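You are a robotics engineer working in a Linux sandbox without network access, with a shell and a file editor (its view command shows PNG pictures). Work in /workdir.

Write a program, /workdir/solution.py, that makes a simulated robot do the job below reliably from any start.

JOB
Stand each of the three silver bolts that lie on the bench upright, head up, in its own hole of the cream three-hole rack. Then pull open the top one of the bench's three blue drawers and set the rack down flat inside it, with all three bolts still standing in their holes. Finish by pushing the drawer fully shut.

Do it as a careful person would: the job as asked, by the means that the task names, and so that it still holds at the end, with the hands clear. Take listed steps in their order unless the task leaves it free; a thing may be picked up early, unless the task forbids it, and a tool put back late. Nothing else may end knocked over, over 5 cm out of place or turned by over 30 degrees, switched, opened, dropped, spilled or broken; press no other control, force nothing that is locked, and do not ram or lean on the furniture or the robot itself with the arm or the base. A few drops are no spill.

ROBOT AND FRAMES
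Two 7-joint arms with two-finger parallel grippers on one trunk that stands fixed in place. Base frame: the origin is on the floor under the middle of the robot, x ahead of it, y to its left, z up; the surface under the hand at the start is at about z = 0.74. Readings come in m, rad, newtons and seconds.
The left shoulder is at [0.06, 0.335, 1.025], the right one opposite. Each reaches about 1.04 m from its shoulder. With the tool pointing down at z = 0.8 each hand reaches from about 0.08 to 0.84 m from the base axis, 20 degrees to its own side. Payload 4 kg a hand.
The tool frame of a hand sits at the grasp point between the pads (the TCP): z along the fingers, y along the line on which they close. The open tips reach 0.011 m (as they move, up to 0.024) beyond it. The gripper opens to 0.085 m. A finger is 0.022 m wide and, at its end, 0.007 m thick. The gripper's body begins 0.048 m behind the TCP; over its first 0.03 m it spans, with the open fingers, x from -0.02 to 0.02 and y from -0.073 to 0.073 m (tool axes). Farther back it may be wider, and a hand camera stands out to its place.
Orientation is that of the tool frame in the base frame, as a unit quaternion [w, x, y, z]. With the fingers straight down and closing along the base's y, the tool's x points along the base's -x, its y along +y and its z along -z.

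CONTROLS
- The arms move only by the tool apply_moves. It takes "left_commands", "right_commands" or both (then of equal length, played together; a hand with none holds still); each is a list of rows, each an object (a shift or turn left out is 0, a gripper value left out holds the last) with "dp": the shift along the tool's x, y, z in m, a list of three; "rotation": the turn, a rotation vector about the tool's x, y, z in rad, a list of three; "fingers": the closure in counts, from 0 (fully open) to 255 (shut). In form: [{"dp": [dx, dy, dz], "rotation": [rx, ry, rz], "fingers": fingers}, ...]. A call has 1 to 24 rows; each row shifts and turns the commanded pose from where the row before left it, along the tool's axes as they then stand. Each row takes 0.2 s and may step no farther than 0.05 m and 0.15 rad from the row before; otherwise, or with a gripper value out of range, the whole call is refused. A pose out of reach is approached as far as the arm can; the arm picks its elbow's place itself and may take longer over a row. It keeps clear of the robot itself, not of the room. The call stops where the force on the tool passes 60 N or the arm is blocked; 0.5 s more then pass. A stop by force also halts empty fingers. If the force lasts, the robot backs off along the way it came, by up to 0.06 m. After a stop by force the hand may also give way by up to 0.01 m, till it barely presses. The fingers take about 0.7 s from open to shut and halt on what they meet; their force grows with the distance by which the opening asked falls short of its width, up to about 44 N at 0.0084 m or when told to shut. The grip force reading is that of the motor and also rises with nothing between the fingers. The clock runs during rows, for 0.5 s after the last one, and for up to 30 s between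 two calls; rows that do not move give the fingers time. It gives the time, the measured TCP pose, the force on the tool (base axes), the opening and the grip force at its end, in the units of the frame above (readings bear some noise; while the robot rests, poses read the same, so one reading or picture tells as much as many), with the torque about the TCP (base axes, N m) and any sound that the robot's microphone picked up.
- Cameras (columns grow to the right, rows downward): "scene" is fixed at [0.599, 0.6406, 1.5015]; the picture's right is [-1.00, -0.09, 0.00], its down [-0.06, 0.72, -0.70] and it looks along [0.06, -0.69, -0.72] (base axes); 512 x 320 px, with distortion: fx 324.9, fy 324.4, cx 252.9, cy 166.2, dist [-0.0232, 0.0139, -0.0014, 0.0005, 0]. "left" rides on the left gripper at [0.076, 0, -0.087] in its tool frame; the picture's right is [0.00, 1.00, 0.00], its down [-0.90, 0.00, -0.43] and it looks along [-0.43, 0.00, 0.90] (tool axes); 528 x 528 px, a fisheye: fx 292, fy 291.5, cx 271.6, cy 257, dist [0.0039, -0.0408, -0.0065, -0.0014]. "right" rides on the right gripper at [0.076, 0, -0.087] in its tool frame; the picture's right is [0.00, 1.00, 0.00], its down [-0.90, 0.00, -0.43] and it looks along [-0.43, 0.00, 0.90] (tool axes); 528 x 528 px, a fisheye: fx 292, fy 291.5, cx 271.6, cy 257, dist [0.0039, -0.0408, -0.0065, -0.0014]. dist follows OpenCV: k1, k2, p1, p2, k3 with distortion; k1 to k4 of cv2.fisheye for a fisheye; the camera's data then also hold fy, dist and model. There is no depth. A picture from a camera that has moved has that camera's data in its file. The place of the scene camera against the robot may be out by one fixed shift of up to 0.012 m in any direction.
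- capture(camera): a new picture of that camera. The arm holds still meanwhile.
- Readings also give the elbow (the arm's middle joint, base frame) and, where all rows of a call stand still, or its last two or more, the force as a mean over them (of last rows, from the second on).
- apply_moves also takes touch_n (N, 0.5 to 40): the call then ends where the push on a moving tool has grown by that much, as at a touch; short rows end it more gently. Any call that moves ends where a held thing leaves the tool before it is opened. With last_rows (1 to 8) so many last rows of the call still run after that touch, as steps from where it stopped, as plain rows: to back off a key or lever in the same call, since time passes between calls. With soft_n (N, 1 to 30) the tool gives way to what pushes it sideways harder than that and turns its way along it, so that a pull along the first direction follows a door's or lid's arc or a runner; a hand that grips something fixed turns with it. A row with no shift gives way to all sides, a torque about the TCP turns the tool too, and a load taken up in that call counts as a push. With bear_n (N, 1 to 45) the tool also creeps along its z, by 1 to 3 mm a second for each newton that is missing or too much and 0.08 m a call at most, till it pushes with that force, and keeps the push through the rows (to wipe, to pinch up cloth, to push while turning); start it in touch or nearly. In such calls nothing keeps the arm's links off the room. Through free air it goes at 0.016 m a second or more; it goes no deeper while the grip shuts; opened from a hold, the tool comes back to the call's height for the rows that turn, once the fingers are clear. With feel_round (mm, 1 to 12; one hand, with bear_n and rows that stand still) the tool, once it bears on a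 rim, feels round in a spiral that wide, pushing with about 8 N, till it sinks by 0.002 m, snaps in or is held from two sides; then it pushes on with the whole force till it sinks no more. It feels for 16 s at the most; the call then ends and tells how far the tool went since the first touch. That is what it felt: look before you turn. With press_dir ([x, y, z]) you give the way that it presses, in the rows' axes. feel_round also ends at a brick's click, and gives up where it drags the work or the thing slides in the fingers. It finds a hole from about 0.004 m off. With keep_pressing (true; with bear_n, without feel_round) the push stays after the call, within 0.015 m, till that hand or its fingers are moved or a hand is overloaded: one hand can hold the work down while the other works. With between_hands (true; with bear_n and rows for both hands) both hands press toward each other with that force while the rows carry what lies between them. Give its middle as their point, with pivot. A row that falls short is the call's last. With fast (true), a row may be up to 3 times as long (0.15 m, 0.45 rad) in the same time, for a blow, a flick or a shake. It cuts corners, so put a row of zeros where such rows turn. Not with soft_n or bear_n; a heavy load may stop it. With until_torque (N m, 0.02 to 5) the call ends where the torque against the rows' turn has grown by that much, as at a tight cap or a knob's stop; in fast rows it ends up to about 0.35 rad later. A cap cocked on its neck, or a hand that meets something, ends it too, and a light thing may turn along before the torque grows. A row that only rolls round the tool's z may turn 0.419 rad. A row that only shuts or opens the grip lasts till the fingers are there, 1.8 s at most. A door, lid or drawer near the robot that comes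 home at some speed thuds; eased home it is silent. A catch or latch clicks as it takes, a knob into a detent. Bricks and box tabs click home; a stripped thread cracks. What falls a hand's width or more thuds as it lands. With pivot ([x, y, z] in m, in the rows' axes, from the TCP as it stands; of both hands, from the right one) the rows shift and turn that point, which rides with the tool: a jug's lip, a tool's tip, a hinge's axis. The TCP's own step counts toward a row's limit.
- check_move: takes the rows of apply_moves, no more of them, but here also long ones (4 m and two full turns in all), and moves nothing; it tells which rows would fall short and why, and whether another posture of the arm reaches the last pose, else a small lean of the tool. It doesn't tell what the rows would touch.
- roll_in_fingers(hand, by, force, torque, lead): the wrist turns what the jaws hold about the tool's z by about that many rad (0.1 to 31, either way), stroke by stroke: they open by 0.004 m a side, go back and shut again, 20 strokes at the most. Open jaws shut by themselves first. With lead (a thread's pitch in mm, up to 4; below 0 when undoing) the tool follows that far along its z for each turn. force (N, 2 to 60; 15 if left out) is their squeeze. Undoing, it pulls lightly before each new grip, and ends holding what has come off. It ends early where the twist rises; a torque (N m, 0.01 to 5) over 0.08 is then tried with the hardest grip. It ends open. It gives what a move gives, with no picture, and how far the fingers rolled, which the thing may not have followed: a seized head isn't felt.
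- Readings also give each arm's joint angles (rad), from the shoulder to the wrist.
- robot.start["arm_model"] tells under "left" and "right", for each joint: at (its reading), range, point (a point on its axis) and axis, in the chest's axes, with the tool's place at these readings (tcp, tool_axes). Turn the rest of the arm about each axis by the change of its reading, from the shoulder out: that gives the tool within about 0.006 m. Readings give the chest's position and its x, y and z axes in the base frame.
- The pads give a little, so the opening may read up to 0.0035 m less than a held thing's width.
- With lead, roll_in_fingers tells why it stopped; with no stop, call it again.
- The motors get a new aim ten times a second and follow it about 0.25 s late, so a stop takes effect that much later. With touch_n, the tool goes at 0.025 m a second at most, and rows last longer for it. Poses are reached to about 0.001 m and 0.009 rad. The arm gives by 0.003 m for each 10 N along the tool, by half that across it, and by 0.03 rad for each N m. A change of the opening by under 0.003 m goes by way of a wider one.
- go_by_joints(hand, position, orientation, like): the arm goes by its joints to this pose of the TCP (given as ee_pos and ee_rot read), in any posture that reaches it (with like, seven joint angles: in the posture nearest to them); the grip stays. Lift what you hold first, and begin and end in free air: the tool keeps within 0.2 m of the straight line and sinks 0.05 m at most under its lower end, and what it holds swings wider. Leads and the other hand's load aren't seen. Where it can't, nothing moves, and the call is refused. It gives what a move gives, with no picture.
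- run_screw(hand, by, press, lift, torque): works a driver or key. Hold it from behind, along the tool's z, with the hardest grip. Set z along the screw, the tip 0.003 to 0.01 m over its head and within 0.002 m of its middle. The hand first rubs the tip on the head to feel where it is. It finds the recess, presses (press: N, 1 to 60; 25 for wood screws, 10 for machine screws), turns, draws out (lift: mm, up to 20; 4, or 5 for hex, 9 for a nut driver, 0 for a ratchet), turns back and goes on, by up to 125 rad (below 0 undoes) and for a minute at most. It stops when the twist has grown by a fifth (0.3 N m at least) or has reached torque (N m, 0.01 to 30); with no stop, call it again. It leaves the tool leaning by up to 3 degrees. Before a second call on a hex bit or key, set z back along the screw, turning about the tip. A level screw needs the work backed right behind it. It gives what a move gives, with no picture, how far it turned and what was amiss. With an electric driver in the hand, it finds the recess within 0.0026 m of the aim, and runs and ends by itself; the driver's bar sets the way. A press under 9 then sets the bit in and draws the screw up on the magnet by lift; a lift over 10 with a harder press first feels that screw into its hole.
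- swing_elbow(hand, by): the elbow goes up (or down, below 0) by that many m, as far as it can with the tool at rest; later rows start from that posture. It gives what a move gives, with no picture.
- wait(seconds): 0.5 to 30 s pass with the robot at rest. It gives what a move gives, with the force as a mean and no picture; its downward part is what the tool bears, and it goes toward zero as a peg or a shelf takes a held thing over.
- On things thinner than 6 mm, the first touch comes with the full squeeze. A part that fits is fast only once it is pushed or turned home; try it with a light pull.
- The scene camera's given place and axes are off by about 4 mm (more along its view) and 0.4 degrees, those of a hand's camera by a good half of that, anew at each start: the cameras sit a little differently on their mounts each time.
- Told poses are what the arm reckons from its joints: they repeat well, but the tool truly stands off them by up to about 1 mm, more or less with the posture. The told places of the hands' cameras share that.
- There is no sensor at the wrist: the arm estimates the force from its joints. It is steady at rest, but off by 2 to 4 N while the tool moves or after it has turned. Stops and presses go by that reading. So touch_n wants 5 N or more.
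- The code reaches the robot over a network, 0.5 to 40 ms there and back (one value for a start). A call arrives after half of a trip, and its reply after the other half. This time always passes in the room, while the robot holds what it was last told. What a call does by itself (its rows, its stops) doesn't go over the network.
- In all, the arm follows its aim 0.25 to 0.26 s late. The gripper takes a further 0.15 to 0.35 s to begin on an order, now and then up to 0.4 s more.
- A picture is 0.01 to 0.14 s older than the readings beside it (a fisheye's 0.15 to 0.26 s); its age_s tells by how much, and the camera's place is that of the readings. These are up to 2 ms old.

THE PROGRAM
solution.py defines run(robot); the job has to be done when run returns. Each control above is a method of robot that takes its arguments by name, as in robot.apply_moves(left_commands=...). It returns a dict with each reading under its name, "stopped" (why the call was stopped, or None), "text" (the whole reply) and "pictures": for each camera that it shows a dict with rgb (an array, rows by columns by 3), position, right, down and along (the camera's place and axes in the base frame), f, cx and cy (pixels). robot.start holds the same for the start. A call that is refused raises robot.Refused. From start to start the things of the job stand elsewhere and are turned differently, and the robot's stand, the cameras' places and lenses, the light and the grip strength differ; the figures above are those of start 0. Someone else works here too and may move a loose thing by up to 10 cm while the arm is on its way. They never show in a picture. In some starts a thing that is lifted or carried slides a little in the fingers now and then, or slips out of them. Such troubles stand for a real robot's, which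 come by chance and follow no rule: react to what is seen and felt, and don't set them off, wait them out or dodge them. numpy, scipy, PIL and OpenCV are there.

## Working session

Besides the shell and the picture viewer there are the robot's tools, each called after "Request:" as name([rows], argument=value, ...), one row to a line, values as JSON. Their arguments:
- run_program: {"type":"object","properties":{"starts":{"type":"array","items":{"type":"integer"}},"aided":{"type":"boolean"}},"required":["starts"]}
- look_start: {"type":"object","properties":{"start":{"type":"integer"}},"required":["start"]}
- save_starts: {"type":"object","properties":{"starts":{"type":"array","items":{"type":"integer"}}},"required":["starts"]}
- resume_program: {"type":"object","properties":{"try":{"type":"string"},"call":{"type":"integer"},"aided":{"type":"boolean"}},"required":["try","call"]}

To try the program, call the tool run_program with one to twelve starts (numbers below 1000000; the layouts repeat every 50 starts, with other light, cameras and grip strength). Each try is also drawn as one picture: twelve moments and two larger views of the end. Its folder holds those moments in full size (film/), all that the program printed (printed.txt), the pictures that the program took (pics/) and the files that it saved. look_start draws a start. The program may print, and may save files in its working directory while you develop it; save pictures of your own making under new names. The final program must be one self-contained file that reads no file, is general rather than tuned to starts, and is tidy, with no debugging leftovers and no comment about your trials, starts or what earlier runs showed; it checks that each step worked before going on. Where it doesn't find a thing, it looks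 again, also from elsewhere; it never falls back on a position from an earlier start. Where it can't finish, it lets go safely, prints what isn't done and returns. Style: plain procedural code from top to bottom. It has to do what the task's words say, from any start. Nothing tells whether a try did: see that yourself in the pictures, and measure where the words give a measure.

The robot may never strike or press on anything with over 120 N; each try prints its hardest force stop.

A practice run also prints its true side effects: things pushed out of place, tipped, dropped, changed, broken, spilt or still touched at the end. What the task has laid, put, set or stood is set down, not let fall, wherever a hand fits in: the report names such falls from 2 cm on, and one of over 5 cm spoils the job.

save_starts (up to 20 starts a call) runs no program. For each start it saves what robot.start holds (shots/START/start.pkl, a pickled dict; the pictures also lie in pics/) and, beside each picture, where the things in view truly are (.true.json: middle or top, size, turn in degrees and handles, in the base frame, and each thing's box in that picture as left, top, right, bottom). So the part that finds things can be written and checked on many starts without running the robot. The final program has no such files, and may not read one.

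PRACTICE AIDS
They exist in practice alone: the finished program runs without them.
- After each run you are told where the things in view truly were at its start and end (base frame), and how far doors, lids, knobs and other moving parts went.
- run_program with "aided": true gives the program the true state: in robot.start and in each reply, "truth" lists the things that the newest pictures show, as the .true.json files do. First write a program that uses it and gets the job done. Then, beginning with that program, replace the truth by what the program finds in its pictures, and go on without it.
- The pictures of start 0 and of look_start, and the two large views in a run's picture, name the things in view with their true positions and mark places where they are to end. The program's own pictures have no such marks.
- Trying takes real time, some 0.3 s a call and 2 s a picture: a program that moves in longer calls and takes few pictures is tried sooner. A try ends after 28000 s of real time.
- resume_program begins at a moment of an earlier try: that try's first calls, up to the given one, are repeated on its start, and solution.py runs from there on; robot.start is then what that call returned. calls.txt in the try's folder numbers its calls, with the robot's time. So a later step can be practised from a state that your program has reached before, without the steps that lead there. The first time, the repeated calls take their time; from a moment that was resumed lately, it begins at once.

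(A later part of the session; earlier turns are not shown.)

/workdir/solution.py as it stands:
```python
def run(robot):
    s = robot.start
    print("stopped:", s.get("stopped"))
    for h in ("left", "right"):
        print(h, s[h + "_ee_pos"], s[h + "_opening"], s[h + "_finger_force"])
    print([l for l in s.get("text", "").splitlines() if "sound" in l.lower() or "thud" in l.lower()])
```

Request:
resume_program(try="029_start48", call=21)

```text
start 48: the program ran to its end; ended at 44 s after 0 calls; force stops 0; side effects: none; picture: runs/041_start48/film.png
truly, at the start (base frame, m): bolt middle [0.163, -0.57, 0.749], turned -91.0 degrees; first rack hole top [0.621, -0.616, 0.748], turned 108.0 degrees; bolt middle [0.241, -0.657, 0.749], turned 19.0 degrees; second rack hole top [0.54, -0.643, 0.748], turned 108.0 degrees; bolt middle [0.288, -0.781, 0.749], turned 177.0 degrees; third rack hole top [0.459, -0.67, 0.748], turned 108.0 degrees; top bench drawer middle [0.55, -0.712, 0.604], slid to 0.0 (shut 0.0, open 0.42); rotor rack middle [0.54, -0.643, 0.76], turned 108.0 degrees; kitchen scale tare button middle [0.435, -0.834, 0.759], slid to -0.0 (shut 0.0, open 0.002); bare stator core middle [0.288, -0.878, 0.76], turned -102.0 degrees; kitchen scale middle [0.49, -0.92, 0.749], turned 180.0 degrees
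truly, at the end (base frame, m): bolt middle [0.163, -0.57, 0.749], turned -91.0 degrees; first rack hole top [0.621, -0.616, 0.748], turned 108.0 degrees; bolt middle [0.23, -0.587, 0.749], turned 38.0 degrees; second rack hole top [0.54, -0.643, 0.748], turned 108.0 degrees; bolt middle [0.288, -0.781, 0.749], turned 177.0 degrees; third rack hole top [0.459, -0.67, 0.748], turned 108.0 degrees; top bench drawer middle [0.55, -0.712, 0.604], slid to 0.0 (shut 0.0, open 0.42); rotor rack middle [0.54, -0.643, 0.76], turned 108.0 degrees; bare stator core middle [0.288, -0.878, 0.76], turned -102.0 degrees; bare stator core middle [0.128, -0.868, 0.76], turned 171.0 degrees; kitchen scale tare button middle [0.435, -0.834, 0.759], slid to -0.0 (shut 0.0, open 0.002); ball bearing middle [0.005, -0.9, 0.745], turned 86.0 degrees; kitchen scale middle [0.49, -0.92, 0.749], turned 180.0 degrees; bare stator core middle [0.078, -1.031, 0.76], turned 92.0 degrees
truly, parts that move: top bench drawer slides from 0 (shut) to 420 (open) mm: 0 at the start, 0 to 0 on the way, 0 at the end; kitchen scale tare button slides from 0 (shut) to 2 (open) mm: -0 at the start, -0 to -0 on the way, -0 at the end
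stopped: None
left [0.3388, 0.72, 1.005] 0.0852 0.1
right [0.2332, -0.66, 0.7986] 0.0324 0.1
[]
```

Request:
resume_program(try="029_start49", call=22)

```text
start 49: the program ran to its end; ended at 49 s after 0 calls; force stops 0; side effects: none; picture: runs/042_start49/film.png
truly, at the start (base frame, m): bolt middle [0.787, 0.519, 0.749], turned -142.0 degrees; first rack hole top [0.81, 0.72, 0.748], turned 115.0 degrees; bolt middle [0.655, 0.477, 0.749], turned 148.0 degrees; second rack hole top [0.733, 0.684, 0.748], turned 115.0 degrees; bolt middle [0.788, 0.196, 0.749], turned 83.0 degrees; third rack hole top [0.656, 0.647, 0.748], turned 115.0 degrees; top bench drawer middle [0.762, 0.55, 0.604], slid to 0.0 (shut 0.0, open 0.42); rotor rack middle [0.733, 0.684, 0.76], turned 115.0 degrees
truly, at the end (base frame, m): bolt middle [0.787, 0.519, 0.749], turned -142.0 degrees; first rack hole top [0.81, 0.72, 0.748], turned 115.0 degrees; bolt middle [0.714, 0.512, 0.749], turned 125.0 degrees; second rack hole top [0.733, 0.684, 0.748], turned 115.0 degrees; bolt middle [0.788, 0.196, 0.749], turned 83.0 degrees; third rack hole top [0.656, 0.647, 0.748], turned 115.0 degrees; top bench drawer middle [0.762, 0.55, 0.604], slid to 0.0 (shut 0.0, open 0.42); rotor rack middle [0.733, 0.684, 0.76], turned 115.0 degrees; kitchen scale tare button middle [0.884, 0.435, 0.759], slid to -0.0 (shut 0.0, open 0.002); kitchen scale middle [0.97, 0.49, 0.749], turned -90.0 degrees; bare stator core middle [0.928, 0.288, 0.76], turned -12.0 degrees; route card middle [0.91, 0.7, 0.74], turned -87.0 degrees; middle bench drawer middle [0.76, 0.55, 0.454], slid to 0.0 (shut 0.0, open 0.42); ink pad middle [1.05, 0.652, 0.748], turned -90.0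 degrees; marker pen middle [0.91, 0.815, 0.749], turned -172.0 degrees; bare stator core middle [0.918, 0.128, 0.76], turned -99.0 degrees
truly, parts that move: top bench drawer slides from 0 (shut) to 420 (open) mm: 0 at the start, 0 to 0 on the way, 0 at the end; kitchen scale tare button slides from 0 (shut) to 2 (open) mm: -0 at the start, -0 to -0 on the way, -0 at the end; middle bench drawer slides from 0 (shut) to 420 (open) mm: 0 at the start, 0 to 0 on the way, 0 at the end
stopped: None
left [0.6625, 0.472, 0.7964] 0.032 0.1
right [0.3386, -0.7199, 1.0045] 0.085 0.0
[]
```

Request:
resume_program(try="029_start45", call=70)

```text
start 45: the program ran to its end; ended at 136 s after 0 calls; force stops 0; side effects: none; picture: runs/043_start45/film.png
truly, at the start (base frame, m): bolt middle [0.043, -0.739, 0.749], turned -127.0 degrees; first rack hole top [0.576, -0.652, 0.748], turned 83.0 degrees; bolt middle [0.174, -0.751, 0.749], turned -79.0 degrees; second rack hole top [0.491, -0.642, 0.748], turned 83.0 degrees; bolt middle [0.448, -0.792, 0.749], turned -66.0 degrees; third rack hole top [0.407, -0.631, 0.748], turned 83.0 degrees; top bench drawer middle [0.5, -0.762, 0.604], slid to 0.0 (shut 0.0, open 0.42); rotor rack middle [0.491, -0.642, 0.76], turned 83.0 degrees; bare stator core middle [0.079, -0.918, 0.76], turned 171.0 degrees; ball bearing middle [-0.09, -0.895, 0.745], turned -46.0 degrees; ball bearing middle [-0.045, -0.95, 0.745], turned 86.0 degrees; bare stator core middle [0.239, -0.928, 0.76], turned -102.0 degrees; bare stator core middle [0.028, -1.081, 0.76], turned 92.0 degrees; kitchen scale tare button middle [0.385, -0.884, 0.759], slid to -0.0 (shut 0.0, open 0.002); wound stator middle [-0.15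, -1.085, 0.793], turned -161.0 degrees
truly, at the end (base frame, m): bolt middle [0.573, -0.651, 0.777], turned 178.0 degrees; first rack hole top [0.576, -0.652, 0.748], turned 83.0 degrees; bolt middle [0.488, -0.639, 0.777], turned 146.0 degrees; second rack hole top [0.491, -0.642, 0.748], turned 83.0 degrees; bolt middle [0.377, -0.778, 0.749], turned -74.0 degrees; third rack hole top [0.407, -0.631, 0.748], turned 83.0 degrees; top bench drawer middle [0.5, -0.762, 0.604], slid to 0.0 (shut 0.0, open 0.42); rotor rack middle [0.491, -0.642, 0.76], turned 83.0 degrees; kitchen scale tare button middle [0.385, -0.884, 0.759], slid to -0.0 (shut 0.0, open 0.002); kitchen scale middle [0.44, -0.97, 0.749], turned -180.0 degrees; route card middle [0.65, -0.91, 0.74], turned -177.0 degrees; bare stator core middle [0.239, -0.928, 0.76], turned -102.0 degrees; ink pad middle [0.602, -1.05, 0.748], turned -180.0 degrees; marker pen middle [0.765, -0.91, 0.749], turned 98.0 degrees; middle bench drawer middle [0.5, -0.76, 0.454], slid to 0.0 (shut 0.0, open 0.42); rubber stamp middle [0.5, -1.17, 0.779], turned -180.0 degrees
truly, parts that move: top bench drawer slides from 0 (shut) to 420 (open) mm: 0 at the start, 0 to 0 on the way, 0 at the end; kitchen scale tare button slides from 0 (shut) to 2 (open) mm: -0 at the start, -0 to -0 on the way, -0 at the end; middle bench drawer slides from 0 (shut) to 420 (open) mm: 0 at the start, 0 to 0 on the way, 0 at the end
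stopped: None
left [0.3406, 0.7199, 1.0041] 0.0853 0.1
right [0.4457, -0.7841, 0.7981] 0.0316 0.2
[]
```

Request:
resume_program(try="029_start40", call=50)

```text
start 40: the program ran to its end; ended at 91 s after 0 calls; force stops 0; side effects: none; picture: runs/044_start40/film.png
truly, at the start (base frame, m): bolt middle [0.8, -0.19, 0.749], turned -133.0 degrees; first rack hole top [0.9, 0.015, 0.748], turned -175.0 degrees; bolt middle [0.831, -0.264, 0.749], turned -86.0 degrees; second rack hole top [0.909, -0.07, 0.748], turned -175.0 degrees; bolt middle [0.631, -0.448, 0.749], turned -37.0 degrees; third rack hole top [0.917, -0.155, 0.748], turned -175.0 degrees; top bench drawer middle [0.892, -0.185, 0.604], slid to 0.0 (shut 0.0, open 0.42); rotor rack middle [0.909, -0.07, 0.76], turned -175.0 degrees
truly, at the end (base frame, m): bolt middle [0.897, 0.014, 0.777], turned -171.0 degrees; first rack hole top [0.9, 0.015, 0.748], turned -174.0 degrees; bolt middle [0.831, -0.264, 0.749], turned -86.0 degrees; second rack hole top [0.909, -0.07, 0.748], turned -174.0 degrees; bolt middle [0.809, -0.197, 0.752], turned -137.0 degrees; third rack hole top [0.917, -0.155, 0.748], turned -174.0 degrees; top bench drawer middle [0.892, -0.185, 0.604], slid to 0.0 (shut 0.0, open 0.42); rotor rack middle [0.909, -0.07, 0.76], turned -174.0 degrees; kitchen scale tare button middle [0.897, -0.353, 0.759], slid to -0.0 (shut 0.0, open 0.002); kitchen scale middle [0.997, -0.375, 0.749], turned -135.0 degrees; bare stator core middle [0.825, -0.488, 0.76], turned -57.0 degrees; route card middle [1.103, -0.184, 0.74], turned -132.0 degrees; middle bench drawer middle [0.891, -0.184, 0.454], slid to 0.0 (shut 0.0, open 0.42); ink pad middle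 [1.168, -0.317, 0.748], turned -135.0 degrees; marker pen middle [1.184, -0.103, 0.749], turned 143.0 degrees; bare stator core middle [0.704, -0.593, 0.76], turned -144.0 degrees
truly, parts that move: top bench drawer slides from 0 (shut) to 420 (open) mm: 0 at the start, 0 to 0 on the way, 0 at the end; kitchen scale tare button slides from 0 (shut) to 2 (open) mm: -0 at the start, -0 to -0 on the way, -0 at the end; middle bench drawer slides from 0 (shut) to 420 (open) mm: 0 at the start, 0 to 0 on the way, 0 at the end
stopped: None
left [0.3394, 0.7204, 1.0045] 0.0851 0.0
right [0.7981, -0.1931, 0.7973] 0.0 8.8
[]
```

```bash
cd /workdir && cp tmp/final_solution.py solution.py && for s in 40 41 42 43 44 45 46 47 48 49; do cmp solution.py runs/029_start$s/solution.py || echo DIFF; done; python3 -m py_compile solution.py && wc -l solution.py && tail -18 solution.py
```

```text
1616 solution.py


def run(robot):
    w = first_knowledge(robot)
    to_do = ["stand the bolts in the rack", "open the top drawer", "set the rack in the drawer", "shut the drawer"]
    try:
        find_workplace(w)
        fill_rack(w)
        print("Done:", to_do.pop(0))
        open_drawer(w)
        print("Done:", to_do.pop(0))
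        stow_rack(w)
        print("Done:", to_do.pop(0))
        shut_drawer(w)
        print("Done:", to_do.pop(0))
    except (RuntimeError, ValueError, cv2.error, robot.Refused) as trouble:
        print(f"Stopped: {trouble}. Not done: {'; '.join(to_do)}.")
    let_go(w)
```

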